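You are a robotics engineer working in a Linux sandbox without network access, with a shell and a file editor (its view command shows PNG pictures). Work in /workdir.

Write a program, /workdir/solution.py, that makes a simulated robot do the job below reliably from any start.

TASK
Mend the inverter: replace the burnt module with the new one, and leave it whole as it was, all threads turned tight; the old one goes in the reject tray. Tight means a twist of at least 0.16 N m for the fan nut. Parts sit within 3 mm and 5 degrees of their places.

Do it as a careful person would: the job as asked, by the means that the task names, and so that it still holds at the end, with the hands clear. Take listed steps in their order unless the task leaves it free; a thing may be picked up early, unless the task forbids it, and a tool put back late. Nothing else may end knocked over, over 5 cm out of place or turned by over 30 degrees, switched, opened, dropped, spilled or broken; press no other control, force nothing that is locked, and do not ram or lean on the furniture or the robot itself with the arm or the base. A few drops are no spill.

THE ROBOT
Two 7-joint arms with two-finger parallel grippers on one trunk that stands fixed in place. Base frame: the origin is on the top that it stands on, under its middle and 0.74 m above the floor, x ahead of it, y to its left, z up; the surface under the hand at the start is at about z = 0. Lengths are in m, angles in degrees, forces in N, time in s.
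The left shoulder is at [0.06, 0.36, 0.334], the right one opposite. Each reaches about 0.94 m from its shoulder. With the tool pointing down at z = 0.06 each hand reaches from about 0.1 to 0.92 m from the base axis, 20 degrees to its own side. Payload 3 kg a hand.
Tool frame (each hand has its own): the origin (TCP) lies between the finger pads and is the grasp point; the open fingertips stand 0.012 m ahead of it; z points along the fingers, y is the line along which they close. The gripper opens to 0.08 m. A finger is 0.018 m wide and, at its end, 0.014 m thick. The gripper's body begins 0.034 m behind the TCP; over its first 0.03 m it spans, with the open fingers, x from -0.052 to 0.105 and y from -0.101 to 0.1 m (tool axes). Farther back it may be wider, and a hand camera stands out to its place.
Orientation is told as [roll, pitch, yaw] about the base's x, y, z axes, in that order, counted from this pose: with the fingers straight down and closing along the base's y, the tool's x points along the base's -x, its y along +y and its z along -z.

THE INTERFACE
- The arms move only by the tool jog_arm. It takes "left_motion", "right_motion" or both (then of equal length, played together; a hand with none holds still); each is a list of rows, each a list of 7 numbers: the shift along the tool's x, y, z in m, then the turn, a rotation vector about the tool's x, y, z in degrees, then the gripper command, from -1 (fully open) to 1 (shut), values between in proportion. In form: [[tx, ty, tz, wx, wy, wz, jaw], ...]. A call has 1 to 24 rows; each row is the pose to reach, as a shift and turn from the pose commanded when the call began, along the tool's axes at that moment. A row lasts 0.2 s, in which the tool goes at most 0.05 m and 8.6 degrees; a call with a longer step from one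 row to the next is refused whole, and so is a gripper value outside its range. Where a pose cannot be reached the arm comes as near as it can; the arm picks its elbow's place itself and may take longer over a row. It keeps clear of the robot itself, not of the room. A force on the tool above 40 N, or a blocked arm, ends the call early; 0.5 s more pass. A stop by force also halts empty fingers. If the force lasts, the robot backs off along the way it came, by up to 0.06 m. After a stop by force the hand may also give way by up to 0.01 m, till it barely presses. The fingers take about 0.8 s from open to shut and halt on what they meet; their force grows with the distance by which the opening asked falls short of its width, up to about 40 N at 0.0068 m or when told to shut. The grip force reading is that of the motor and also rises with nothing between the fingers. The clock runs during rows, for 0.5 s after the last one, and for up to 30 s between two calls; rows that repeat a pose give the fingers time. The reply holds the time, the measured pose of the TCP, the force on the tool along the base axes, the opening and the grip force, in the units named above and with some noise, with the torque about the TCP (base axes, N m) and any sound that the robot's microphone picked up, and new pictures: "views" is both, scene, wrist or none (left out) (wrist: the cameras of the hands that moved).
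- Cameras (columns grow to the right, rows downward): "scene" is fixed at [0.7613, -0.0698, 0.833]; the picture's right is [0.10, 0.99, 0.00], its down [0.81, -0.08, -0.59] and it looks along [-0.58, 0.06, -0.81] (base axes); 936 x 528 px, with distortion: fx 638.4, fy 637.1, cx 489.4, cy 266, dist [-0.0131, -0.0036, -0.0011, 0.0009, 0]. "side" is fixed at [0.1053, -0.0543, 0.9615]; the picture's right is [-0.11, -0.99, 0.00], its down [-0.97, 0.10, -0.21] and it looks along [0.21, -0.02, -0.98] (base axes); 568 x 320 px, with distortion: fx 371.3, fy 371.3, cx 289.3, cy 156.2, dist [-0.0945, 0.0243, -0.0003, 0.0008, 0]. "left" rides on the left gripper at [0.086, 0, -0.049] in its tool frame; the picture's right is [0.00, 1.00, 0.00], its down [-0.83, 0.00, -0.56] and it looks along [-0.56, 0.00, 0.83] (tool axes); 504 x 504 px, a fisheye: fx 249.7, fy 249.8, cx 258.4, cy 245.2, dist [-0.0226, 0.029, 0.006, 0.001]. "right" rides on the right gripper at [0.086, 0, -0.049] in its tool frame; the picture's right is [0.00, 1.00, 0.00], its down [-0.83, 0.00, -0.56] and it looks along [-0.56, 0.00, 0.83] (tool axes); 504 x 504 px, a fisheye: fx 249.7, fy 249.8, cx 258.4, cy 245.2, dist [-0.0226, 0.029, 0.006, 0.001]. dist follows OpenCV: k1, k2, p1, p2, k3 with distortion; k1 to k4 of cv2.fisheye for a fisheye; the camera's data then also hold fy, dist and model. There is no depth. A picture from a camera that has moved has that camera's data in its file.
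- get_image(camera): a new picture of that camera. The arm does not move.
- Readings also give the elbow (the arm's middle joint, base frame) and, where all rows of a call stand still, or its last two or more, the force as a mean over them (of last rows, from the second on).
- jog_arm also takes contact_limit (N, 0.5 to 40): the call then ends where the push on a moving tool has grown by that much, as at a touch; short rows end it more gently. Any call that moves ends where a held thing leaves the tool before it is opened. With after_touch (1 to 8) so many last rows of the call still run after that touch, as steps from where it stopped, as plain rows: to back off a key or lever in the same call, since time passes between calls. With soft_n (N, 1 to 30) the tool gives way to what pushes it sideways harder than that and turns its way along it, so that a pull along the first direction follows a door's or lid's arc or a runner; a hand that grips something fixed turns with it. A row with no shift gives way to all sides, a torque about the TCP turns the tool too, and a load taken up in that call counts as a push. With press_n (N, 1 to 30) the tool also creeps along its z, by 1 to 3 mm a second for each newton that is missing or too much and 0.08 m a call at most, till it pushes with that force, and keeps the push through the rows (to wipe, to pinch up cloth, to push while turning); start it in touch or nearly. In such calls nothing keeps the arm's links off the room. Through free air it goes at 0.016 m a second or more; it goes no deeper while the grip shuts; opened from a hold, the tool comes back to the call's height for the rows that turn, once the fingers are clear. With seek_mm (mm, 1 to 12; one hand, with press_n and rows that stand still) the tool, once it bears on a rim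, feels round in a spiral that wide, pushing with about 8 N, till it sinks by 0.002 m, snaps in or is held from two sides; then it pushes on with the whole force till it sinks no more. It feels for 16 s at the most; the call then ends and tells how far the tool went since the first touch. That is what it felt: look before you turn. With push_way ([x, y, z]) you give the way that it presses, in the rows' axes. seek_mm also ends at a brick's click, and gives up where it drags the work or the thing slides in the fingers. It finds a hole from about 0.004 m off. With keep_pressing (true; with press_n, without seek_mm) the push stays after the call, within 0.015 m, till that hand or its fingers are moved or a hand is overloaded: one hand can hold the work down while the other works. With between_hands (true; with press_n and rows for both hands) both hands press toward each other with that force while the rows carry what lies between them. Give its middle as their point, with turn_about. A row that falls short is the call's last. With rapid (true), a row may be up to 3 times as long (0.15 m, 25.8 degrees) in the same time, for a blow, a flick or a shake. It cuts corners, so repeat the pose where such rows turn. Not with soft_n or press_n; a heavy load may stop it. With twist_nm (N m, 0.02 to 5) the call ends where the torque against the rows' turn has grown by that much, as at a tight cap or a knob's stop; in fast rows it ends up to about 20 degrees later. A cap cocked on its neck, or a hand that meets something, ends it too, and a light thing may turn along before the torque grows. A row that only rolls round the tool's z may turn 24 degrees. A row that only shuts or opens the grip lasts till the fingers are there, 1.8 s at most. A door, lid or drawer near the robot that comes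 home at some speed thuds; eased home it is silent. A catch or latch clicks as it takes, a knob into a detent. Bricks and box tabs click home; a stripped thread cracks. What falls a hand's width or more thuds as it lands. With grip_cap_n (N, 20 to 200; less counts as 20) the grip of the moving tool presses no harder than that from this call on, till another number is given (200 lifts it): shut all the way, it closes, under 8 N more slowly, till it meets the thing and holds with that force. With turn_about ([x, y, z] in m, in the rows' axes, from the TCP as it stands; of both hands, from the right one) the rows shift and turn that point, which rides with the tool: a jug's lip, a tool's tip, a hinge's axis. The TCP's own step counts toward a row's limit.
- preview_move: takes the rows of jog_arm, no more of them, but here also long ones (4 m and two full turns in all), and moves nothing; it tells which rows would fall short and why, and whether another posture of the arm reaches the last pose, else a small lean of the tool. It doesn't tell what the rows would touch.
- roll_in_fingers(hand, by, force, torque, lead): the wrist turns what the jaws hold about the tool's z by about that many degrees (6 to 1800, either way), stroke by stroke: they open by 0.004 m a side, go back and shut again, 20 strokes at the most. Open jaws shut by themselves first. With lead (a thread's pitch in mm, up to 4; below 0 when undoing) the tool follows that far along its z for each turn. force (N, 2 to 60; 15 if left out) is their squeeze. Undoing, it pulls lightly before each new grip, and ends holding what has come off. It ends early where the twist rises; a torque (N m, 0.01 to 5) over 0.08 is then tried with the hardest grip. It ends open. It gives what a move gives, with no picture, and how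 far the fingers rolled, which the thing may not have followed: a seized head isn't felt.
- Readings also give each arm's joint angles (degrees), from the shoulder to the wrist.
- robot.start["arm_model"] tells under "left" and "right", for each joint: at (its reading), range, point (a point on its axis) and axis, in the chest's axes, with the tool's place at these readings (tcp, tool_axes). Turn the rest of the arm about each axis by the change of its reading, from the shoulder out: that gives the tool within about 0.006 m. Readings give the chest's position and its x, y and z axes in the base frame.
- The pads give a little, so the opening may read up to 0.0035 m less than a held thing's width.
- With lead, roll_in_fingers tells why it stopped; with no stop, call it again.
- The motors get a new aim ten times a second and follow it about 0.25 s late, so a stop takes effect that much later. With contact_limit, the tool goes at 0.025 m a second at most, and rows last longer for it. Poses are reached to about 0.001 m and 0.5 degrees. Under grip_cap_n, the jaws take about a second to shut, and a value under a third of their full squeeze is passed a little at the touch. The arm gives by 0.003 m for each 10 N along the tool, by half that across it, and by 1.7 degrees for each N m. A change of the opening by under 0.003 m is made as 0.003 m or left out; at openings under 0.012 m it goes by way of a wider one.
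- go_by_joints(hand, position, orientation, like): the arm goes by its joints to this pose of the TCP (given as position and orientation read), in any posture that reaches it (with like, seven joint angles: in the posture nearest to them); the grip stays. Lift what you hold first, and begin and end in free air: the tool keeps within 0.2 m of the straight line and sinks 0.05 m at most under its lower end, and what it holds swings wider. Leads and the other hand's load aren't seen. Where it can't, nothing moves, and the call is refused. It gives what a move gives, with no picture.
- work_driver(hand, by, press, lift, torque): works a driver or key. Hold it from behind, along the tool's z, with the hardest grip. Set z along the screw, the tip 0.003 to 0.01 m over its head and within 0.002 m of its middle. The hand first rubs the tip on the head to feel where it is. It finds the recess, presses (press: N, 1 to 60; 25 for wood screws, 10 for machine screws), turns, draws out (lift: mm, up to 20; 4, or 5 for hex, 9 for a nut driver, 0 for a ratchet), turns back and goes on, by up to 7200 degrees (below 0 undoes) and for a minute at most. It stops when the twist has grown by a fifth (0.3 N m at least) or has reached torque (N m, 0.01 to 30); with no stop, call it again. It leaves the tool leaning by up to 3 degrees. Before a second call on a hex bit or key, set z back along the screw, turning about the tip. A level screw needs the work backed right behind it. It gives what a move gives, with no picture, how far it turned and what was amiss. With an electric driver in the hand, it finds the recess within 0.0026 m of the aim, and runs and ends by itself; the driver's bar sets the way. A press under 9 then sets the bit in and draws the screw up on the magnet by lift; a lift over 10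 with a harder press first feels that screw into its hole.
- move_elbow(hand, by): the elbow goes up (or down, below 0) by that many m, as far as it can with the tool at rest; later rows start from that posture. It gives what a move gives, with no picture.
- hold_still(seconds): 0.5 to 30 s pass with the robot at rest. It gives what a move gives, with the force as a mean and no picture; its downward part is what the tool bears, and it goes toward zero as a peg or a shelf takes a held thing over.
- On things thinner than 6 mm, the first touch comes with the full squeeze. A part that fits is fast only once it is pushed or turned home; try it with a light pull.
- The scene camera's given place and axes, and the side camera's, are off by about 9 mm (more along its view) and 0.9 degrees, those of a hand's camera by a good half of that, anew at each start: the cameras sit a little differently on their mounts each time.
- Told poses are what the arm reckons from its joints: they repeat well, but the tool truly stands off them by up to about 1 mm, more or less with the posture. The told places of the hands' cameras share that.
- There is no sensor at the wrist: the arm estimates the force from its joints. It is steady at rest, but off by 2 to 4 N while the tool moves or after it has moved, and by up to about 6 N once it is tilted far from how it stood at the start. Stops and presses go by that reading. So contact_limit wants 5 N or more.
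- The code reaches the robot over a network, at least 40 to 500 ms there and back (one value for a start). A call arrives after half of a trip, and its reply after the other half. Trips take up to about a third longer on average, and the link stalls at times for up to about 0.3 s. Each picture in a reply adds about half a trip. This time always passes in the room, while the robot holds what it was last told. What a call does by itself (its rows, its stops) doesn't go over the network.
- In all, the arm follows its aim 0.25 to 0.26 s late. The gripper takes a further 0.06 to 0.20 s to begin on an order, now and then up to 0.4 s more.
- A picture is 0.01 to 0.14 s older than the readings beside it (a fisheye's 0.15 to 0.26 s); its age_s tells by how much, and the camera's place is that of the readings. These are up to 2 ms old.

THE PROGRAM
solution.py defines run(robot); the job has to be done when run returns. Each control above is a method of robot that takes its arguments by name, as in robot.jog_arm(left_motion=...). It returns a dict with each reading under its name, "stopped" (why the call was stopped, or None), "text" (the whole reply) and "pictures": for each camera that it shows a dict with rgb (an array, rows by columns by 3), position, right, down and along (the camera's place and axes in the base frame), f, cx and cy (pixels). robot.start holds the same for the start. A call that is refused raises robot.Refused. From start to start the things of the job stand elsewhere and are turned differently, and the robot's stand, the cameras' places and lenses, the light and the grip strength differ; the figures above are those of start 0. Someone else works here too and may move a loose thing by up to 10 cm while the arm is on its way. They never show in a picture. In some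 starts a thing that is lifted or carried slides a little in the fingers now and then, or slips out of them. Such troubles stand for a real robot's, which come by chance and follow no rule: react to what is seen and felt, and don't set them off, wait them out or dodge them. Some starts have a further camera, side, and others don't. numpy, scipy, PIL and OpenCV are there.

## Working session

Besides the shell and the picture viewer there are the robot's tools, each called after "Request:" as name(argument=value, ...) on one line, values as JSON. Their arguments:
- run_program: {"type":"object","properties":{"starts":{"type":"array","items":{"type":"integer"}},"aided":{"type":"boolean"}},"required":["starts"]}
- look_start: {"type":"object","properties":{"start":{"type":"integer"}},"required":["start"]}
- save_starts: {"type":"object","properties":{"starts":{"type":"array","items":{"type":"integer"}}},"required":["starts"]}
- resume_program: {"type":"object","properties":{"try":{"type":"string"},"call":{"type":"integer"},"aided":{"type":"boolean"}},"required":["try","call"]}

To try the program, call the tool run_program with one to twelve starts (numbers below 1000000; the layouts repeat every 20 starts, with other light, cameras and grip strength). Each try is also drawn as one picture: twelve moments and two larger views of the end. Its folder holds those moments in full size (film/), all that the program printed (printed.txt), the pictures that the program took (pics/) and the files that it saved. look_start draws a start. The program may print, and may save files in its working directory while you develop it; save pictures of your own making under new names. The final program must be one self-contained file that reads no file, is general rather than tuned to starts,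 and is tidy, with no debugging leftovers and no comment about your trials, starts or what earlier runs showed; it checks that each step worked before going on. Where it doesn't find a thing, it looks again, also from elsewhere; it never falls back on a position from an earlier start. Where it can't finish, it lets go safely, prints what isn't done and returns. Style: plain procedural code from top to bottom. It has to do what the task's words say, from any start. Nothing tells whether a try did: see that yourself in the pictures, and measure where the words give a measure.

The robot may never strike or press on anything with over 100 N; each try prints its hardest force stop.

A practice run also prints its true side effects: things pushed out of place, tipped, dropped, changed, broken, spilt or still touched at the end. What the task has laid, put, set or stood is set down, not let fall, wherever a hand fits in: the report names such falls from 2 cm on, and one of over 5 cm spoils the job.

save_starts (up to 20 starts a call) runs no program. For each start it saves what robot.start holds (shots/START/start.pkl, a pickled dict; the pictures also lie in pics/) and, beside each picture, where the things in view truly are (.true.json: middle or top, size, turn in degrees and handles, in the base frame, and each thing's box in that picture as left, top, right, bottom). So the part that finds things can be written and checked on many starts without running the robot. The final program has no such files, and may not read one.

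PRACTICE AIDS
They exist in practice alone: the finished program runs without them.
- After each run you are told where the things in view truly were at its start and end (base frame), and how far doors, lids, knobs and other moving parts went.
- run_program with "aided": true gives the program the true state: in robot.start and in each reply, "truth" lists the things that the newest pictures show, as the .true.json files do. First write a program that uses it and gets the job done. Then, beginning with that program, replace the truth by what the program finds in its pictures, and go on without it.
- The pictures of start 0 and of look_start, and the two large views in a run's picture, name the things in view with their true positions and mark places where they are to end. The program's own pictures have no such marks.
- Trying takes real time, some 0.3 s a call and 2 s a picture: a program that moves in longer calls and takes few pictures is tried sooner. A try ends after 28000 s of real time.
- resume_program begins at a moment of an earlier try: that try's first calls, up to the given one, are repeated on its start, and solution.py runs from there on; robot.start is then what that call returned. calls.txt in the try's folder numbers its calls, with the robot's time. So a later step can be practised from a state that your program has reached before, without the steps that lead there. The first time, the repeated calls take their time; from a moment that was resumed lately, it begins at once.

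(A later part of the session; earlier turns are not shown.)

```bash
cd /workdir && wc -l dev/sol.py && sed -n 1,330p dev/sol.py
```

```text
936 dev/sol.py
"""Mend the inverter with the left hand, guided by that hand's camera.

Things are found by fitting edge models to the pictures. A pose is a pair (position, rotation matrix) in the base frame.
"""
import cv2
import numpy as np
from scipy.optimize import least_squares
from scipy.spatial.transform import Rotation as Rot

X, Y, Z = np.eye(3)
LEVEL = np.eye(3)
DOWN = np.diag([-1.0, 1.0, -1.0])
SHOULDER = np.array([0.06, 0.36])
CAMERA = np.array([0.086, 0, -0.049])
CARRY = 0.14
MAT = 0.008
STUD = 0.062
PITCH = 0.0008
STROKE = 280
S = {}


class Trouble(Exception):
    """A step did not go as it should."""


# Poses and boxes. A block is [centre, half sizes] in its owner's frame; a box is a block placed in the base frame.

def turned(axis, degrees):
    return Rot.from_rotvec(axis * degrees, degrees=True).as_matrix()


def angle_of(R):
    return np.degrees(Rot.from_matrix(R).magnitude())


def yaw_of(R):
    return np.degrees(np.arctan2(R[1, 0] - R[0, 1], R[0, 0] + R[1, 1]))


def tilt_of(R):
    return np.degrees(np.arccos(np.clip(R[2, 2], -1, 1)))


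def compose(a, b):
    return a[0] + a[1] @ b[0], a[1] @ b[1]


def inverse(pose):
    return -pose[1].T @ pose[0], pose[1].T


def raised(pose, height):
    return pose[0] + height * Z, pose[1]


def apart(a, b):
    """How far two poses differ, as the shift of a point 0.05 m from the origin."""
    return np.linalg.norm(a[0] - b[0]) + 0.05 * np.radians(angle_of(a[1] @ b[1].T))


def block(x, y, half_x, half_y, z0, z1):
    return np.array([x, y, (z0 + z1) / 2, half_x, half_y, (z1 - z0) / 2])


def placed(blocks, pose):
    return [(pose[0] + pose[1] @ b[:3], pose[1], b[3:]) for b in blocks]


def finger_blocks(opening):
    joints = (0.0075, 0.0105, 0.0085, -0.008, 0.014), (0.014, 0.012, 0.012, -0.02, -0.004), (0.018, 0.014, 0.016, -0.036, -0.016)
    return [block(0, side * (opening / 2 + y), *rest) for side in (-1, 1) for y, *rest in joints]


def hand_blocks(opening):
    return finger_blocks(opening) + [block(0, 0, 0.024, 0.102, -0.05, -0.034), block(0, 0, 0.033, 0.104, -0.11, -0.044),
                                     block(0.027, 0, 0.08, 0.024, -0.11, -0.044), block(0, 0, 0.05, 0.05, -0.3, -0.1)]


def gap(first, second):
    """A lower bound of the distance between two sets of boxes; below zero they may touch."""
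    (ca, Ra, ha), (cb, Rb, hb) = (map(np.array, zip(*boxes)) for boxes in (first, second))
    between, overlap = ca[:, None] - cb, np.abs(np.einsum('aki,bkj->abij', Ra, Rb))
    along_a = np.abs(np.einsum('abk,aki->abi', between, Ra)) - ha[:, None] - np.einsum('abij,bj->abi', overlap, hb)
    along_b = np.abs(np.einsum('abk,bkj->abj', between, Rb)) - hb - np.einsum('abij,ai->abj', overlap, ha)
    return np.maximum(along_a, along_b).max(2).min()


# Edge models. Each row is a point on an edge: its place, the edge's direction, the change of colour towards the edge's
# left, a normal that must face the camera, and a normal that must face away from it.

def line(a, b, colour, spacing, face=Z, away=(0, 0, 0)):
    a, b = np.array(a, float), np.array(b, float)
    length = np.linalg.norm(b - a)
    count = max(1, round(length / spacing))
    share = 0.08 + 0.84 * (np.arange(count)[:, None] + 0.5) / count
    return np.c_[a + (b - a) * share, np.tile(np.r_[(b - a) / length, colour, face, away], (count, 1))]


def frame(x, y, z, half_x, half_y, colour, spacing):
    corners = [(x + i * half_x, y + j * half_y, z) for i, j in ((-1, -1), (1, -1), (1, 1), (-1, 1))]
    return np.vstack([line(corners[k - 1], corners[k], colour, spacing) for k in range(4)])


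def ring(x, y, z, radius, colour, count, foot=False):
    outs = [turned(Z, 360 * (k + 0.5) / count) @ X for k in range(count)]
    return np.array([np.r_[[x, y, z] + radius * out, np.cross(Z, out), colour, out if foot else Z, 0, 0, 0] for out in outs])


def outline(body, colour, spacing):
    centre, half, sides = body[:3], body[3:], (X, Y, Z, -X, -Y, -Z)
    return np.vstack([line(centre + half * (f + g - np.cross(f, g)), centre + half * (f + g + np.cross(f, g)), colour, spacing, f, g)
                      for f in sides for g in sides if f @ g == 0])


BRIGHT, GREY, YELLOW, GREEN, BLUE, COPPER, RED = np.array([[0.58, 0.58, 0.58], [0.8, 0, -0.6], [0.6, 0.35, -0.72], [-0.75, 0.15, -0.64],
                                                           [-0.55, -0.3, 0.78], [0.95, 0.1, -0.3], [0.6, -0.5, -0.62]])
FINS = [side * (0.0078 + 0.00542 * k) for side in (-1, 1) for k in range(4)]
CHIPS = (-0.04, 0.07, 0.0042, 0.0071), (-0.042, -0.068, 0.0052, 0.0052), (0.048, 0.02, 0.0032, 0.0062)
PLATE, FAN = block(0, 0, 0.025, 0.074, -0.009, -0.006), block(0, 0, 0.025, 0.025, -0.006, 0.009)
CASE, TUB = block(0, 0, 0.018, 0.025, -0.01, 0.009), block(0, 0, 0.0647, 0.054, -0.015, 0.015)

# period: the turn after which a thing looks the same; rest: its origin's height over what it lies on; lean: how far it may
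# be tilted; grasp: the height of the TCP over its origin; width: its size between the fingers.
CHASSIS = {'period': 360, 'rest': -MAT, 'lean': 0.3,
           'edges': np.vstack([frame(0.018, 0, 0.0214, 0.0799, 0.0998, GREY, 0.009), frame(0.018, 0, 0.022, 0.075, 0.095, GREEN, 0.009)]
                              + [frame(x, y, 0.0226, a, b, -Y, 0.005) for x, y, a, b in CHIPS]
                              + [ring(0.072, y, 0.0517, 0.00985, BRIGHT, 16) for y in (-0.068, -0.038, -0.008)]),
           'blocks': [block(0.018, 0, 0.08, 0.1, 0.008, 0.021), block(0.072, -0.038, 0.012, 0.042, 0.02, 0.0515),
                      block(0.072, 0.06, 0.009, 0.025, 0.02, 0.057), block(0.072, 0.06, 0.02, 0.017, 0.02, 0.048),
                      block(-0.051, 0, 0.006, 0.04, 0.02, 0.034), block(0, 0, 0.021, 0.028, 0.02, 0.031)]
           + [block(0, y, 0.0025, 0.0025, 0.02, 0.085) for y in (-STUD, STUD)]}
TRAY = {'period': 180, 'rest': 0.015, 'lean': 1, 'edges': outline(TUB, RED, 0.008),
        'blocks': [block(x, 0, 0.003, 0.054, -0.015, 0.015) for x in (-0.0617, 0.0617)]
        + [block(0, y, 0.0647, 0.003, -0.015, 0.015) for y in (-0.051, 0.051)]}
MODULE = {'period': 180, 'rest': 0.01, 'lean': 10, 'grasp': 0.014, 'width': 0.036, 'blocks': [CASE],
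          'edges': np.vstack([outline(CASE, -BRIGHT, 0.0045), frame(0, 0, 0.0097, 0.0142, 0.0212, COPPER, 0.0045)])}
SINK = {'period': 180, 'rest': 0.015, 'lean': 2, 'grasp': 0.012, 'width': 0.05,
        'edges': np.vstack([frame(x, 0, 0.015, 0.001, 0.074, BRIGHT, 0.018) for x in FINS]
                           + [ring(0, y, -0.009, 0.0032, -BRIGHT, 12) for y in (-STUD, STUD)]
                           + [line((s * 0.007, s * 0.074, -0.009), (-s * 0.007, s * 0.074, -0.009), BRIGHT, 0.0033) for s in (-1, 1)]),
        'blocks': [block(x, 0, 0.001, 0.074, -0.015, 0.0148) for x in FINS] + [block(0, 0, 0.025, 0.074, -0.015, -0.009)]}
BRACKET = {'period': 180, 'rest': 0.009, 'lean': 2, 'grasp': 0.0085, 'width': 0.05,
           'edges': np.vstack([outline(PLATE, BLUE, 0.007), outline(FAN, -BRIGHT, 0.007), ring(0, 0, 0.0082, 0.00815, BRIGHT, 16)]
                              + [ring(0, y, -0.006, 0.003, -BLUE, 12) for y in (-STUD, STUD)]),
           'blocks': [PLATE, block(0, 0, 0.025, 0.025, -0.006, 0.008)]}
NUT = {'period': 1, 'rest': 0.007, 'lean': 1, 'grasp': 0.0075, 'width': 0.0225,
       'edges': np.vstack([ring(0, 0, 0.007, 0.01185, YELLOW, 24), ring(0, 0, 0.007, 0.0026, -YELLOW, 8),
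                           ring(0, 0, -0.0031, 0.0117, YELLOW, 24, True)]),
       'blocks': [block(0, 0, a, b, -0.003, 0.007) for a, b in ((0.0083, 0.0083), (0.011, 0.0044), (0.0044, 0.011))]}
MODELS = {'chassis': CHASSIS, 'reject tray': TRAY, 'new module': MODULE, 'burnt module': MODULE, 'heat sink': SINK,
          'fan bracket': BRACKET, 'left nut': NUT, 'right nut': NUT}
SEATS = {'new module': 0.035 * Z, 'burnt module': 0.035 * Z, 'heat sink': 0.06 * Z, 'fan bracket': 0.084 * Z,
         'left nut': 0.085 * Z + STUD * Y, 'right nut': 0.085 * Z - STUD * Y}
NUTS = 'left nut', 'right nut'
SURROUNDINGS = [block(0.3, 0, 1, 1, -0.1, 0), block(0, 0, 0.047, 0.047, 0, 0.07), block(0.04, 0, 0.039, 0.033, 0.06, 0.1), block(0, 0, 0.022, 0.022, 0, 0.5)]


# Fitting the models to a picture

def camera(shot):
    """The camera's place and axes, corrected for how it sits on its mount."""
    return shot['eye'] + S['mount'][:3] @ shot['axes'], Rot.from_rotvec(S['mount'][3:]).as_matrix() @ shot['axes']


def project(shot, points):
    eye, axes = camera(shot)
    q = (points - eye) @ axes.T
    r = np.maximum(np.hypot(q[..., 0], q[..., 1]), 1e-9)
    angle = np.arctan2(r, q[..., 2])
    return shot['centre'] + shot['focal'] * q[..., :2] * (angle * np.polyval(shot['bend'], angle * angle) / r)[..., None]


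def sample(image, uv):
    uv = uv.astype(np.float32)
    return cv2.remap(image, uv[..., 0], uv[..., 1], cv2.INTER_LINEAR)


def in_view(shot, uv):
    """Which pixels lie inside the fisheye's circle and clear of the gripper's body."""
    d = uv - shot['centre']
    return (np.hypot(d[..., 0], d[..., 1]) < 268) & (uv[..., 1] < 424 - 0.00085 * d[..., 0] ** 2) & (uv.min(-1) > 6) & (uv[..., 0] < 497)


def hidden(eye, points, boxes):
    centre, axes, half = map(np.array, zip(*boxes))
    origin, rays = np.einsum('bk,bki->bi', eye - centre, axes)[:, None], (points - eye) @ axes + 1e-12
    near, far = (-half[:, None] - origin) / rays, (half[:, None] - origin) / rays
    enter, leave = np.minimum(near, far).max(2), np.maximum(near, far).min(2)
    length = np.linalg.norm(points - eye, axis=1)
    return ((np.minimum(leave, 1 - 0.0012 / length) - np.maximum(enter, 0)) * length > 0.0002).any(0)


def match(shot, edges, pose, boxes, reach):
    """For the visible edge points: their places, their pixels per metre across the edge, and the pixels to the picture's edge."""
    eye = camera(shot)[0]
    points, along, face, away = (edges[:, k:k + 3] @ pose[1].T for k in (0, 3, 9, 12))
    points += pose[0]
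    uv = project(shot, points)
    seen = (((eye - points) * face).sum(1) > 0) & (((eye - points) * away).sum(1) <= 0) & in_view(shot, uv)
    seen[seen] = ~hidden(eye, points[seen], boxes + shot['fingers'])
    if not seen.any():
        return np.zeros((0, 3)), np.zeros((0, 3)), np.zeros(0)
    points, uv = points[seen], uv[seen]
    tangent = project(shot, points + 0.0003 * along[seen]) - uv
    tangent /= np.maximum(np.linalg.norm(tangent, axis=1, keepdims=True), 1e-9)
    normal = np.c_[tangent[:, 1], -tangent[:, 0]]
    across = np.arange(-reach - 1, reach + 1.01, 0.5)
    profile = sum(sample(shot['image'], (uv + k * tangent)[:, None] + across[:, None] * normal[:, None]) for k in (-1, 0, 1)) / 3
    step = np.einsum('nsc,nc->ns', profile[:, 2:] - profile[:, :-2], edges[seen, 6:9])
    a, b, c, across = step[:, :-2], step[:, 1:-1], step[:, 2:], across[2:-2]
    score = np.where((b >= a) & (b > c) & (b > 4), np.sqrt(np.abs(b)) * np.exp(-0.7 * (across / reach) ** 2), 0)
    best = np.arange(len(points)), score.argmax(1)
    offset = across[best[1]] + 0.25 * (a - c)[best] / np.minimum((a - 2 * b + c)[best], -1e-6)
    slope = np.stack([((project(shot, points + 1e-5 * axis) - uv) * normal).sum(1) / 1e-5 for axis in (X, Y, Z)], 1)
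    return points, slope, np.where(score[best] > 0, offset, 1e3)


def fit(shot, model, pose, spread, others, slack=0.003):
    """Refine a pose that is known to within spread (m and degrees); give it with the share of edge points that agree."""
    spread, moved = np.r_[spread[:3], np.radians(spread[3:])], np.zeros(6)
    widest = max(4, slack * shot['focal'][0] / np.linalg.norm(pose[0] - shot['eye']))
    for reach in np.round(np.r_[np.geomspace(widest, 2, 5), 2]):
        points, slope, offset = match(shot, model['edges'], pose, placed(model['blocks'], pose) + others, reach)
        J, x = np.c_[slope @ pose[1], np.cross(points - pose[0], slope) @ pose[1]], np.zeros(6)
        for _ in range(4):
            weighted = J.T * (offset < 99) / (1 + ((offset - J @ x) / (reach / 4)) ** 2)
            x = np.linalg.solve(weighted @ J + np.diag(spread ** -2), weighted @ offset - moved / spread ** 2)
        moved += x
        pose = compose(pose, (x[:3], Rot.from_rotvec(x[3:]).as_matrix()))
    return pose, np.sum(np.abs(offset - J @ x) < 0.9) / max(len(offset), 0.2 * len(model['edges']))


def top_view(shot, corner, size, z, pitch):
    """The picture as a map of the plane at height z, and where that map is valid."""
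    x, y = np.meshgrid(corner[0] + pitch * np.arange(size), corner[1] + pitch * np.arange(size), indexing='ij')
    uv = project(shot, np.stack([x, y, np.full_like(x, z)], -1))
    return sample(shot['image'], uv), in_view(shot, uv)


def edge_maps(view, colour):
    """For 16 directions, how clearly the colour changes that way near each 2 mm cell of a top view."""
    gx, gy = np.gradient(cv2.GaussianBlur(view[0] @ np.float32(colour), (0, 0), 0.7))
    steep = np.hypot(gx, gy) + 1e-6
    strength = 255 * view[1] * steep / (steep + 3)
    agreement = (np.clip(5 * (gx * np.cos(a) + gy * np.sin(a)) / steep - 4, 0, 1) for a in np.arange(16) * np.pi / 8)
    return [cv2.dilate((strength * a).astype(np.uint8), np.ones((3, 3)))[::2, ::2].copy() for a in agreement]


def candidates(shot, model, centre, radius, count):
    """The level poses around centre at which the model's upper edges match the picture best."""
    edges = model['edges'][model['edges'][:, 11] > 0.9]
    edges = edges[np.random.default_rng(0).permutation(len(edges))[:120]]
    extent = np.hypot(edges[:, 0], edges[:, 1]).max()
    pad, n = int(extent / 0.002) + 2, int(radius / 0.001)
    keys = [(round(edge[2] / 0.004), tuple(edge[6:9])) for edge in edges]
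    views = {level: top_view(shot, centre[:2] - radius - 0.002 * pad, 2 * n + 4 * pad, centre[2] + 0.004 * level, 0.001) for level in dict(keys)}
    maps = {key: edge_maps(views[key[0]], key[1]) for key in set(keys)}
    best, yaws, found = np.zeros((n, n), np.uint16), np.zeros((n, n)), []
    for yaw in np.arange(0, model['period'], np.degrees(0.003 / extent)):
        points, inward = edges[:, :3] @ turned(Z, yaw).T, np.cross(Z, edges[:, 3:6]) @ turned(Z, yaw).T
        sectors = np.round(np.arctan2(inward[:, 1], inward[:, 0]) * 8 / np.pi).astype(int) % 16
        total = np.zeros((n, n), np.uint16)
        for (i, j), sector, key in zip(np.round(points[:, :2] / 0.002).astype(int) + pad, sectors, keys):
            total += maps[key][sector][i:i + n, j:j + n]
        yaws[total > best] = yaw
        best = np.maximum(best, total)
    for _ in range(count):
        i, j = np.unravel_index(best.argmax(), best.shape)
        found.append((centre + [0.002 * i - radius, 0.002 * j - radius, 0], turned(Z, yaws[i, j])))
        best[max(0, i - 2):i + 3, max(0, j - 2):j + 3] = 0
    return found


# Moving the arm

def ask(control, **arguments):
    try:
        return getattr(S['robot'], control)(**arguments)
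    except S['robot'].Refused as refusal:
        raise Trouble(str(refusal)) from None


def hand(side='left'):
    reading = S['reading']
    return np.array(reading[side + '_position']), Rot.from_euler('xyz', reading[side + '_orientation'], degrees=True).as_matrix() @ DOWN


def width():
    return S['reading']['left_gripper_width']


def bearing(point):
    return np.degrees(np.arctan2(point[1] - SHOULDER[1], point[0] - SHOULDER[0]))


def middle_yaw(point):
    """The hand's yaw over this point that has the wrist in the middle of its range."""
    return bearing(point) - 45


def wrist_turn(pose):
    return (yaw_of(pose[1] @ DOWN) - middle_yaw(pose[0]) + 180) % 360 - 180


def way(start, goal, step, turn=7.5):
    """Poses from start to goal that keep the wrist within its range and the hand away from the shoulder."""
    ends = start, goal
    yaws = np.array([middle_yaw(end[0]) + wrist_turn(end) for end in ends])
    leans = np.array([Rot.from_matrix(turned(Z, -yaw) @ end[1] @ DOWN).as_rotvec(degrees=True) for yaw, end in zip(yaws, ends)])
    nearest = min(0.33, *(np.linalg.norm(end[0][:2] - SHOULDER) for end in ends))
    count = int(max(np.linalg.norm(goal[0] - start[0]) / step, np.hypot(yaws[1] - yaws[0], np.linalg.norm(leans[1] - leans[0])) / turn)) + 1
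    poses = []
    for share in np.arange(1, count + 1) / count:
        weights = np.array([1 - share, share])
        point = weights @ [start[0], goal[0]]
        point[:2] = SHOULDER + (point[:2] - SHOULDER) * max(1, nearest / np.linalg.norm(point[:2] - SHOULDER))
        poses.append((point, turned(Z, weights @ yaws) @ turned(weights @ leans, 1) @ DOWN))
    return poses


def rows_to(poses, opening):
    steps = [compose(inverse(hand()), pose) for pose in poses]
    return [np.r_[shift, Rot.from_matrix(turn).as_rotvec(degrees=True), 1 - opening / 0.04].tolist() for shift, turn in steps]


def jog(rows, **options):
    """Play rows of the left hand; tell whether they ran to their end without a touch."""
    S['reading'] = ask('jog_arm', left_motion=rows, **options)
    stopped = S['reading']['stopped']
```

```bash
cd /workdir && sed -n 330,660p dev/sol.py
```

```text
    stopped = S['reading']['stopped']
    if stopped and 'as was asked' not in stopped:
        raise Trouble(stopped)
    return not stopped


def nudge(depth=0.0, roll=0.0, **options):
    """Go along the fingers and roll about them, from the commanded pose."""
    count = int(abs(roll) / 23.5) + 1
    return jog([[0, 0, float(depth), 0, 0, roll * (k + 1) / count, 1 - S['opening'] / 0.04] for k in range(count)], **options)


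def set_fingers(opening, **options):
    S['opening'] = float(np.clip(opening, 0, 0.08))
    nudge(**options)


def move(goal, step=0.035, **options):
    poses = way(hand(), goal, step) + [goal]
    for first in range(0, len(poses), 24):
        if not jog(rows_to(poses[first:first + 24], S['opening']), **options):
            return False
    if apart(hand(), goal) > 0.008:
        raise Trouble('the hand fell short of its goal')
    return True


def settle(goal):
    for _ in range(3):
        if apart(hand(), goal) > 0.0006:
            move(goal, 0.004)


def glide(goal, force=10, step=0.005):
    """Move slowly where nothing should be in the way."""
    if not move(goal, step, contact_limit=force):
        raise Trouble('the hand met something on its way')


def feel_down(goal):
    """Creep to the goal until something bears the hand; give the height that is left."""
    move(goal, 0.002, contact_limit=6)
    return hand()[0][2] - goal[0][2]


def above(pose, height=CARRY):
    return raised(pose, max(0, height - pose[0][2]))


def rise(height=CARRY):
    """Go up to carrying height, and straighten the arm there if its elbow has wandered."""
    if hand()[0][2] < height - 0.003:
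        move(above(hand(), height), 0.02)
    if abs(S['reading']['left_joint angles'][2]) > 35:
        move(above(hand(), 0.18))
        point, R = hand()
        S['reading'] = ask('go_by_joints', hand='left', position=point.tolist(),
                           orientation=Rot.from_matrix(R @ DOWN).as_euler('xyz', degrees=True).tolist(),
                           like=[float(q) for q in (-bearing(point), 10, 0, 145, 0, 25, wrist_turn(hand()) - 45)])


def travel(goal):
    if apart(hand(), above(goal)) > 0.003:
        rise()
        move(above(goal))


def reachable(goal):
    poses = way(hand(), above(goal), 0.08, 20) + [goal]
    return abs(wrist_turn(goal)) < 152 and 'every row is in reach' in ask('preview_move', left_motion=rows_to(poses[-24:], 0.06))['text']


def clear_the_view():
    """Lift both hands, then take the right one out of the way."""
    for side, goals in (('left', [above(hand(), 0.36)[0]]), ('right', [above(hand('right'), 0.4)[0], np.array([0.3, -0.62, 0.4])])):
        for goal in goals:
            shift = hand(side)[1].T @ (goal - hand(side)[0])
            count = int(np.linalg.norm(shift) / 0.04) + 1
            rows = [np.r_[shift * (k + 1) / count, 0, 0, 0, -1].tolist() for k in range(count)]
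            S['reading'] = ask('jog_arm', **{side + '_motion': rows})
            if np.linalg.norm(goal - hand(side)[0]) > 0.03:
                raise Trouble(f'the {side} hand could not move clear')


# Keeping track of the things

def look():
    picture = ask('get_image', camera='left')['pictures']['left']
    return {'image': cv2.GaussianBlur(picture['rgb'].astype(np.float32), (0, 0), 0.7), 'eye': hand()[0] + hand()[1] @ CAMERA,
            'axes': Rot.from_matrix([picture['right'], picture['down'], picture['along']]).as_matrix(),
            'focal': np.array([picture['f'], picture['fy']]), 'centre': np.array([picture['cx'], picture['cy']]),
            'bend': np.r_[picture['dist'][::-1], 1], 'fingers': placed(finger_blocks(width()), hand())}


def seat(name):
    return compose(S['at']['chassis'], (SEATS[name], LEVEL))


def where(name):
    return compose(hand(), S['grip']) if name == S['held'] else S['at'].get(name)


def boxes_except(*names):
    return [box for name in S['at'] if name not in names for box in placed(MODELS[name]['blocks'], where(name))]


def obstacles(name):
    return boxes_except(name) + placed(SURROUNDINGS + [block(S['far'] + 0.1, 0, 0.1, 1, 0, 0.3)], (np.zeros(3), LEVEL))


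def facing(pose, model, R):
    """Of the poses in which the thing looks the same, the one turned most like R."""
    turn = yaw_of(pose[1].T @ R)
    return compose(pose, (np.zeros(3), turned(Z, model['period'] * round(turn / model['period']))))


def levelled(pose, z):
    return np.r_[pose[0][:2], z], turned(Z, yaw_of(pose[1]))


def see(name, shot, radius):
    """Look for a thing within radius of where it was last, and note where it is; tell whether it was seen."""
    model, last = MODELS[name], S['at'].get(name)
    lying = model['rest'] + MAT
    spread = np.array([0.005, 0.005, 0.001 if model is CHASSIS else 0.003, model['lean'], model['lean'], 5])
    others = boxes_except(name, *S['fitted']) if model is CHASSIS else boxes_except(name)
    if model is CHASSIS:
        model = {**model, 'blocks': model['blocks'] + [b + np.r_[SEATS[part], 0, 0, 0] for part in S['fitted'] for b in MODELS[part]['blocks']]}
    centre = np.array([0.3, -0.05, lying]) if last is None else last[0] if radius < 0.02 else np.r_[last[0][:2], lying]
    starts = candidates(shot, model, centre, radius, 2 + int(radius / 0.05))
    if last is not None:
        starts.append(last if model is MODULE else levelled(last, 0 if name == 'chassis' else centre[2]))
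    twins = [where(other)[0] for other in S['at'] if other != name and MODELS[other] is model]
    fits = [fit(shot, model, start, spread, others) for start in starts]
    fits = [(pose, quality) for pose, quality in fits if pose[0][0] < S['far'] and all(np.linalg.norm(pose[0] - twin) > 0.015 for twin in twins)]
    pose, quality = max(fits, key=lambda found: found[1], default=(None, 0))
    if quality < 0.68:
        return False
    S['at'][name] = pose if last is None else facing(pose, model, last[1])
    if name == 'chassis':
        S['at'].update({part: seat(part) for part in S['fitted']})
    return True


def overviews():
    return [(np.array([x, y, z]), turned(Z, yaw) @ turned(Y, 30) @ DOWN) for x, y, z, yaw in
            ((0.36, 0, 0.33, 0), (0.33, -0.17, 0.3, -30), (0.4, 0.12, 0.33, 0), (0.3, -0.05, 0.28, -90))]


def find(name, shot=None):
    """Bring a thing's place up to date, from elsewhere if need be; tell by how much it or the hand had to move."""
    before, stood = S['at'].get(name), hand()
    shot = shot or look()
    if name in S['fitted']:
        find('chassis', shot)
        if name == 'burnt module' or apart(hand(), stood) > 0.001 or see(name, shot, 0.008):
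            return apart(before, where(name)) + apart(hand(), stood)
        raise Trouble(f'the {name} is not seen on the chassis')
    if not any(see(name, shot, radius) for radius in ([0.4] if before is None else [0.016, 0.14])):
        for viewpoint in overviews():
            travel(viewpoint)
            if see(name, look(), 0.4):
                break
        else:
            raise Trouble(f'the {name} is nowhere to be seen')
    return apart(before or where(name), where(name)) + apart(hand(), stood)


def see_in_hand(shot):
    """Measure how the held thing sits in the fingers; tell whether it was seen."""
    name = S['held']
    model, last = MODELS[name], where(name)
    if width() < 0.01:
        raise Trouble(f'the {name} is no longer held')
    slides = [(shift * axis, LEVEL) for axis in (Y, Z) for shift in (-0.003, 0.003)] + [(np.zeros(3), turned(X, a)) for a in (-7, 0, 7)]
    spread = np.array([0.003, 0.003, 0.003, 4, 2, 2])
    pose, quality = max((fit(shot, model, compose(last, slide), spread, boxes_except(name)) for slide in slides), key=lambda found: found[1])
    if quality < 0.5:
        return False
    if model is NUT and angle_of(pose[1] @ last[1].T) < 7:
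        pose = pose[0], last[1]
    S['grip'] = compose(inverse(hand()), pose)
    return True


def calibrate():
    """Work out how the camera sits on its mount from three views of the assembled inverter."""
    parts = [(CHASSIS, np.zeros(3))] + [(MODELS[name], SEATS[name]) for name in ('heat sink', 'fan bracket', *NUTS)]
    whole = {'edges': np.vstack([model['edges'] + np.r_[offset, np.zeros(12)] for model, offset in parts if model is not SINK]),
             'blocks': [b + np.r_[offset, 0, 0, 0] for model, offset in parts for b in model['blocks']]}
    marks = np.array([[x, y, z] for x in (-0.06, 0.06) for y in (-0.06, 0.06) for z in (0.02, 0.09)])
    views, S['mount'] = [], np.zeros(6)
    for yaw in (30, -210, -90):
        travel((np.r_[where('chassis')[0][:2], 0.17], turned(Z, yaw) @ DOWN))
        shot = look()
        fits = [fit(shot, whole, start, np.array([0.01, 0.01, 0.01, 2, 2, 5]), [], 0.009)
                for start in candidates(shot, CHASSIS, np.r_[where('chassis')[0][:2], 0], 0.03, 2)]
        pose, quality = max(fits, key=lambda found: found[1])
        if quality < 0.6:
            raise Trouble('the inverter is not seen well enough')
        views.append((shot, (pose[0] + marks @ pose[1].T - shot['eye']) @ shot['axes'].T))

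    def errors(x):
        S['mount'] = x[:6]
        expected = np.r_[x[6:8], 0] + marks @ turned(Z, x[8]).T
        return np.concatenate([(camera(shot)[0] + seen @ camera(shot)[1] - expected).ravel() for shot, seen in views] + [0.03 * x[3:6]])

    x = least_squares(errors, np.r_[np.zeros(6), pose[0][:2], yaw_of(pose[1])]).x
    if np.abs(errors(x)).max() > 0.002:
        raise Trouble('the views of the inverter do not agree')
    S['at']['chassis'] = np.r_[x[6:8], 0], turned(Z, x[8])


def map_the_mat(shot):
    """Note the bare part of the blue mat, as 5 mm cells, and keep the hand off what stands behind it."""
    view, valid = top_view(shot, (0, -0.5), 200, MAT, 0.005)
    red, green, blue = cv2.split(view)
    _, labels, stats, _ = cv2.connectedComponentsWithStats(np.uint8(valid & (blue > 1.4 * red) & (blue > green)))
    if len(stats) < 2 or stats[1:, cv2.CC_STAT_AREA].max() < 2000:
        raise Trouble('the mat is not seen')
    S['mat'] = labels == 1 + stats[1:, cv2.CC_STAT_AREA].argmax()
    S['far'] = 0.005 * np.flatnonzero(S['mat'].sum(1) > 20)[-1] + 0.037


def survey():
    clear_the_view()
    S['opening'] = 0.08
    travel(overviews()[0])
    shot = look()
    find('chassis', shot)
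    calibrate()
    map_the_mat(shot)
    find('chassis')
    find('reject tray', shot)
    find('new module', shot)
    for name in ('heat sink', 'fan bracket', *NUTS):
        free_spot(name)


# Picking up and setting down

def grasp_on(model, turn=-90, lean=0):
    """The hand's pose in a thing's frame; left as it is, the grasp across its width by which parts are fitted."""
    return model['grasp'] * Z, turned(Z, turn) @ turned(Y, lean) @ DOWN


def backed_off(pose, distance):
    return compose(pose, (-distance * Z, LEVEL))


def span(model, grasp):
    """The thing's size between the fingers; only a module is ever taken lengthwise."""
    return 0.05 if model is MODULE and abs(grasp[1][1, 1]) > 0.9 else model['width']


def opening_for(model, grasp):
    return span(model, grasp) + (0.012 if model is NUT else 0.016)


def choose_grasp(name):
    """The grasp on a loose thing that leaves the most room; a module in a tight place may be taken another way first."""
    model, options = MODELS[name], []
    ways = [(-90, 0, 0)] + [(0, 0, 0.005)] * (model is MODULE) + [(turn, lean, 0.008) for turn in (-90, 0) for lean in (-15, 15) if model is MODULE]
    for flip in range(0, 360, max(model['period'], 30)):
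        pose = compose(where(name), (np.zeros(3), turned(Z, flip)))
        for turn, lean, cost in ways:
            grasp = grasp_on(model, turn, lean)
            goal = compose(pose, grasp)
            room = gap(placed(hand_blocks(opening_for(model, grasp)), goal), obstacles(name))
            if room > -0.004:
                options.append((cost - min(room, 0.007) + 0.00001 * abs(wrist_turn(goal)) + 0.002 * (flip > 0), pose, grasp))
    for _, pose, grasp in sorted(options, key=lambda option: option[0]):
        if reachable(compose(pose, grasp)):
            S['at'][name] = pose
            return grasp
    raise Trouble(f'there is no room to take the {name}')


def reach_for(name, yaw=None):
    """Bring the open fingers round a thing, looking at it on the way, and close them; give the grasp."""
    def goal(distance):
        pose = where(name)
        return backed_off(compose(levelled(pose, pose[0][2]) if tilt_of(pose[1]) < 3 else pose, grasp), distance)

    model = MODELS[name]
    for _ in range(5):
        rise()
        grasp = choose_grasp(name) if name not in S['fitted'] else grasp_on(model, -90 if yaw is None else yaw - yaw_of(where(name)[1]))
        S['opening'] = opening_for(model, grasp)
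        travel(goal(0.03))
        if find(name) > 0.012:
            continue
        glide(goal(0.03))
        if find(name) > 0.005:
            continue
        settle(goal(0.03))
        glide(goal(0.02), step=0.004)
        if feel_down(goal(0)) > 0.003:
            raise Trouble(f'the fingers met something beside the {name}')
        close_on(name, span(model, grasp))
        return grasp
    raise Trouble(f'the {name} does not stay in its place')


def close_on(name, size):
    set_fingers(0, grip_cap_n=34 if name in NUTS else 200)
    if abs(width() - size) > 0.004:
        raise Trouble(f'the fingers did not close on the {name}')


def lift(name, grasp):
    """Draw the gripped thing out slowly, then take it up to carrying height."""
    clearance = 0.042 if name == 'heat sink' and name in S['fitted'] else 0.012
    S['fitted'].discard(name)
    S['held'], S['grip'] = name, inverse(grasp)
    glide(raised(hand(), clearance), 20, 0.003)
    rise()


def pick_up(name):
    lift(name, reach_for(name))


def let_go():
    if S['held']:
        S['at'][S['held']], S['held'] = where(S['held']), None
    set_fingers(max(S['opening'], width() + 0.014))
    if hand()[0][2] < CARRY - 0.02:
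        move(backed_off(hand(), 0.02), 0.01)
    rise()
```

```bash
cd /workdir && sed -n 660,1000p dev/sol.py; cat dev/wrap.py; cat dev/lg.sh
```

```text
def set_down(pose):
    """Lower the held thing until it stands at this pose, let go, and see that it is there."""
    name = S['held']
    travel(compose(pose, inverse(S['grip'])))
    if name != 'burnt module':
        see_in_hand(look())
    goal = compose(pose, inverse(S['grip']))
    travel(goal)
    if not move(raised(goal, 0.015), 0.005, contact_limit=8) or feel_down(raised(goal, -0.005)) > 0.011:
        S['blocked'] += placed(MODELS[name]['blocks'], pose)
        raise Trouble(f'something is in the way of the {name}')
    let_go()
    if find(name) > 0.02:
        raise Trouble(f'the {name} did not stay where it was put')


def free_spot(name):
    """Reserve a pose on the bare mat, near the chassis, where the hand can leave a part and take it again."""
    model, bare = MODELS[name], cv2.erode(np.uint8(S['mat']), np.ones((3, 3)))
    corners = np.vstack([b[:3] + b[3:] * [i, j, 0] for b in model['blocks'] for i in (-1, 1) for j in (-1, 1)])
    reserved = [box for other, spot in S['spots'].items() if other != name for box in placed(MODELS[other]['blocks'], spot)]
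    everything, loose = obstacles(name) + reserved, boxes_except(name, 'chassis', *S['fitted']) + reserved + S['blocked']
    grasp = inverse(S['grip']) if name == S['held'] else grasp_on(model)
    points = [np.array([0.01 * i, 0.01 * j - 0.5, MAT + model['rest']]) for i, j in np.argwhere(bare[::2, ::2])]
    spots = [(point, yaw) for point in points if 0.32 < np.linalg.norm(point[:2] - SHOULDER) < 0.76 for yaw in (0, 45, -45, 90, -90)]
    for point, yaw in sorted(spots, key=lambda spot: np.linalg.norm(spot[0] - where('chassis')[0]) + 0.0005 * abs(spot[1])):
        pose = point, turned(Z, yaw)
        body, goal = placed(model['blocks'], pose), compose(pose, grasp)
        cells = np.clip(np.round(((point + corners @ pose[1].T)[:, :2] + [0, 0.5]) / 0.005).astype(int), 0, 199)
        if (bare[cells[:, 0], cells[:, 1]].all() and gap(body, loose) > 0.03 and gap(body, boxes_except(name)) > 0.018
                and gap(placed(hand_blocks(opening_for(model, grasp)), goal), everything) > 0.007 and reachable(goal)):
            S['spots'][name] = pose
            return pose
    raise Trouble(f'there is no free spot for the {name}')


def lay_aside():
    rise()
    set_down(free_spot(S['held']))


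def withdraw():
    """After a mishap: set down what is still held, or else open the fingers and go up."""
    if S['held'] and width() > 0.01:
        glide(above(hand()), 20)
        lay_aside()
    else:
        let_go()


# The steps of the repair

def holds_on():
    """Try the gripped nut with a light pull."""
    height = hand()[0][2]
    nudge(-0.003)
    lifted = hand()[0][2] - height
    nudge(0.003)
    return lifted < 0.0016


def turn_nut(degrees):
    nudge(PITCH * degrees / 720, degrees)


def take_new_grip(name, degrees):
    """Open, go back over the last stroke and close again, following the thread."""
    set_fingers(opening_for(NUT, None))
    nudge(PITCH * degrees / 720, -degrees)
    close_on(name, NUT['width'])


def unscrew(name):
    reach_for(name, middle_yaw(where(name)[0]) - STROKE / 2)
    for stroke in range(12):
        turn_nut(-STROKE)
        if stroke >= 5 and not holds_on():
            return lift(name, grasp_on(NUT))
        take_new_grip(name, -STROKE)
    raise Trouble(f'the {name} does not come off')


def take_off(name):
    (unscrew if name in NUTS and name in S['fitted'] else pick_up)(name)
    lay_aside()


def reject(name):
    pick_up(name)
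    for _ in range(4):
        tray = where('reject tray')
        options = [compose(levelled(tray, tray[0][2]), (np.array([0, y, MODULE['rest'] - 0.011]), turned(Z, yaw)))
                   for y in (0, 0.012, -0.012) for yaw in (0, -30, 30, -60, 60, -90, 90, 180)]
        goals = ((pose, compose(pose, inverse(S['grip']))) for pose in options)
        pose = next((pose for pose, goal in goals if gap(placed(hand_blocks(0.052), goal), obstacles(name)) > 0.004 and reachable(goal)), None)
        if pose is None:
            raise Trouble('the reject tray is out of reach')
        travel(compose(pose, inverse(S['grip'])))
        if find('reject tray') < 0.005:
            return set_down(pose)
    raise Trouble('the reject tray does not stay in its place')


def held_true(name):
    """Whether the part sits in the fingers well enough to be fitted; a nut has to turn about its own axis."""
    if name in NUTS and (np.hypot(*S['grip'][0][:2]) > 0.0013 or tilt_of(S['grip'][1] @ DOWN) > 1):
        return False
    return apart(S['grip'], inverse(grasp_on(MODELS[name]))) < 0.01


def line_up(name, height, offset, yaw):
    """Hold the part this high over its seat, seeing both it and the chassis."""
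    def target():
        point, R = seat(name)
        return point + R @ np.r_[offset, height], R if yaw is None else turned(Z, yaw + 90)

    for _ in range(5):
        goal = compose(target(), inverse(S['grip']))
        if apart(raised(hand(), goal[0][2] - hand()[0][2]), goal) > 0.008:
            travel(goal)
        else:
            glide(goal)
            settle(goal)
        shot = look()
        if not see_in_hand(shot) or not held_true(name):
            raise Trouble(f'the {name} has shifted in the fingers')
        find('chassis', shot)
        if apart(where(name), target()) < 0.0015:
            return settle(compose(target(), inverse(S['grip'])))
    raise Trouble(f'the {name} could not be lined up')


OFFSETS = [0.0012 * np.array(offset) for offset in ((0, 0), (0, 0), (0, 1), (0, -1), (1, 0), (-1, 0))]


def lower_into_seat(name, height):
    for offset in OFFSETS:
        line_up(name, height, offset, None)
        goal, left = raised(hand(), seat(name)[0][2] - where(name)[0][2] - 0.003), 1.0
        while left > 0.0045:
            before, left = left, feel_down(goal)
            if before - left < 0.001:
                break
        if left < 0.0062:
            return
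        glide(raised(goal, height + 0.003), 20, 0.003)
    raise Trouble(f'the {name} does not go into its seat')


def press_home():
    """Push the module into its socket, a little harder each time, until it snaps in."""
    for steps in range(1, 11):
        nudge(0.001)
        if 'snap' in S['reading']['text']:
            break
    nudge(0.001 * (1 - steps))


def fit_part(name):
    pick_up(name)
    if not held_true(name):
        lay_aside()
        pick_up(name)
    lower_into_seat(name, {'new module': 0.014, 'heat sink': 0.044, 'fan bracket': 0.014}[name])
    if name == 'new module':
        press_home()
    let_go()
    check_seated(name)
    S['fitted'].add(name)


def check_seated(name):
    shot = look()
    find('chassis', shot)
    find(name, shot)
    if np.linalg.norm(where(name)[0] - seat(name)[0]) > 0.0025 or angle_of(where(name)[1] @ seat(name)[1].T) > 4:
        raise Trouble(f'the {name} does not sit right')


def start_nut(name):
    """Set the nut on its stud and turn it until the thread holds it."""
    pick_up(name)
    for offset in OFFSETS:
        line_up(name, 0.011, offset, middle_yaw(seat(name)[0]) + STROKE / 2)
        feel_down(raised(hand(), -0.009))
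        nudge(0.001)
        turn_nut(STROKE)
        if holds_on():
            S['fitted'].add(name)
            S['strokes'][name] = 1
            return let_go()
        glide(raised(hand(), 0.008), 20)
    raise Trouble(f'the {name} does not catch the thread')


def run_down(name):
    """Screw the nut on until it is close to the bracket."""
    if name not in S['fitted']:
        start_nut(name)
    reach_for(name, middle_yaw(where(name)[0]) + STROKE / 2)
    for stroke in range(7 - S['strokes'][name]):
        if stroke:
            take_new_grip(name, STROKE)
        turn_nut(STROKE)
        S['strokes'][name] += 1
    if not holds_on():
        lift(name, grasp_on(NUT))
        raise Trouble(f'the {name} has come off again')
    let_go()


def stalls(name):
    """Turn the nut on a little; tell whether it stands still while the fingers ride over its corners twice."""
    reach_for(name, -30)
    narrowest, corners, riding = width(), 0, False
    for _ in range(9):
        before = width()
        turn_nut(15)
        if riding and width() < before - 0.0003:
            narrowest, riding = width(), False
        narrowest = min(narrowest, width())
        if not riding and width() > narrowest + 0.0006:
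            corners, riding = corners + 1, True
        if corners == 2:
            break
    let_go()
    return corners == 2


def tighten(names):
    """Tighten the nuts in turn, so that the heat sink stays level, until neither turns any further."""
    for _ in range(10):
        if all([stalls(name) for name in names]):
            return
    raise Trouble('the nuts do not come tight')


def inspect(names):
    travel((np.r_[where('chassis')[0][:2], CARRY], turned(Z, -90) @ DOWN))
    for name in names:
        check_seated(name)
    rise(0.25)


def attempt(step, *arguments):
    """Do a step, withdrawing and beginning it anew after a mishap; tell whether it got done."""
    for _ in range(5):
        try:
            step(*arguments)
            return True
        except Trouble as trouble:
            print('Mishap:', trouble)
        for _ in range(3):
            try:
                withdraw()
                break
            except Trouble as trouble:
                print('Mishap while withdrawing:', trouble)
    return False


def run(robot):
    S.update(robot=robot, reading=robot.start, opening=0.08, mount=np.zeros(6), at={}, held=None, grip=None, spots={}, blocked=[], far=1.0, strokes={},
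             fitted={'burnt module', 'heat sink', 'fan bracket', *NUTS})
    steps = [('find the parts', survey)]
    steps += [(f'take off the {name}', take_off, name) for name in (*NUTS, 'fan bracket', 'heat sink')]
    steps += [('put the burnt module in the reject tray', reject, 'burnt module')]
    steps += [(f'fit the {name}', fit_part, name) for name in ('new module', 'heat sink', 'fan bracket')]
    steps += [(f'screw on the {name}', run_down, name) for name in NUTS]
    steps += [('tighten the nuts', tighten, NUTS), ('check the inverter', inspect, ('fan bracket', *NUTS))]
    for number, (_, *step) in enumerate(steps):
        if not attempt(*step):
            print('Not done:', '; '.join(text for text, *_ in steps[number:]))
            return
    print('The inverter is mended.')


# ---- dev wrapper ----
import pickle, time, sys, traceback
_f = open('log.txt', 'a', buffering=1)
_N = [0, 0]
def _w(*a): print(*a, file=_f)
def _r(x, n=4): return np.round(np.array(x, float), n).tolist()
def _p(pose): return '%s y%.1f t%.1f' % (_r(pose[0] * 1000, 1), yaw_of(pose[1]), tilt_of(pose[1]))
_ask = ask
def ask(control, **a):
    r = _ask(control, **a)
    _N[0] += 1
    if control == 'get_image':
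        _N[1] += 1
        S['truth'] = r.get('truth', [])
        pic = {k: v for k, v in r['pictures']['left'].items()}
        pic['rgb'] = cv2.imencode('.png', pic['rgb'])[1]
        with open('s%03d.pkl' % _N[1], 'wb') as f:
            pickle.dump({'pic': pic, 'truth': S['truth'], 'S': {k: ({a: b for a, b in v.items() if a != 'pictures'} if k == 'reading' else v) for k, v in S.items() if k != 'robot'}}, f)
        _w('  shot', _N[1])
    elif control == 'preview_move':
        _w('  preview', [l[:200] for l in r['text'].split('\n')][:2])
    else:
        extra = [l[:220] for l in r['text'].split('\n') if not l.startswith(('left', 'right', 'chest', 'time_s'))]
        _w('%d t%.0f %s n%d %s %s F%s T%s w%.1f %s %s %s' % (_N[0], r['time_s'], control[:3], len(a.get('left_motion', [])), _r(np.array(r['left_position']) * 1000, 1), r['left_orientation'], r['left_force'], r['left_ft_torque'][2], r['left_gripper_width'] * 1000, r['left_gripper_force'], str(np.round(r['left_joint angles']).astype(int).tolist()).replace(' ', ''), extra or ''))
    return r
_TN = {'chassis': 'inverter chassis', 'heat sink': 'finned heat sink', 'left nut': 'fan nut', 'right nut': 'fan nut'}
def _err(name):
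    pose = where(name)
    c = [t for t in S.get('truth', []) if t['name'] == _TN.get(name, name) and 'centre' in t]
    if not c or pose is None: return ''
    p = pose[0] + (pose[1] @ [0.018, 0, 0.047] if name == 'chassis' else 0)
    t = min(c, key=lambda t: np.linalg.norm(t['centre'] - p))
    return 'err %s yaw %s tilt %s' % (_r((p - t['centre']) * 1000, 1), t['yaw'] + 90, t.get('tilt'))
_Q = []
_fit = fit
def fit(*a, **k):
    r = _fit(*a, **k); _Q.append(round(float(r[1]), 2)); return r
_see = see
def see(name, shot, radius):
    _Q.clear(); t0 = time.process_time(); ok = _see(name, shot, radius)
    _w('  see', name, radius, ok, sorted(_Q)[::-1][:4], _p(where(name)) if ok else '', _err(name), '%.1fs' % (time.process_time() - t0))
    return ok
_sih = see_in_hand
def see_in_hand(shot):
    _Q.clear(); ok = _sih(shot)
    d = compose(grasp_on(MODELS[S['held']]), S['grip'])
    _w('  inhand', S['held'], ok, sorted(_Q)[::-1][:4], 'slide', _r(d[0] * 1000, 1), _r(Rot.from_matrix(d[1]).as_rotvec(degrees=True), 1), _p(where(S['held'])), _err(S['held']))
    return ok
def _traced(fn):
    def g(*a, **k):
        _w('>>', fn.__name__, [x for x in a if isinstance(x, (str, int, float, tuple)) and not (isinstance(x, tuple) and not isinstance(x[0], str))])
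        try:
            r = fn(*a, **k)
        except Trouble as t:
            _w('!!', fn.__name__, t); raise
        if r is not None: _w('<<', fn.__name__, _p(r) if isinstance(r, tuple) else r)
        return r
    return g
for _n in 'survey calibrate take_off reject fit_part run_down start_nut stalls inspect withdraw free_spot choose_grasp line_up press_home set_down holds_on'.split():
    if _n in globals(): globals()[_n] = _traced(globals()[_n])
_run = run
def run(robot):
    try:
        _run(robot)
    except Exception:
        _w(traceback.format_exc()); raise
    _w('mount', _r(S['mount'][:3] * 1000, 2), _r(np.degrees(S['mount'][3:]), 2))
    print('time', S['reading']['time_s'])
#!/bin/bash
# usage: lg.sh run [from] [to]  -- condensed log
grep -v "jog n1[23] \|  preview \['every\|  shot\|holds_on" /workdir/runs/$1/log.txt | sed -n "${2:-1},${3:-9999}p" | sed "s/\[[-0-9,]*\] *$//; s/'stopped: the push on the tool grew[^']*'/TOUCH/" | cut -c1-${W:-200}
```

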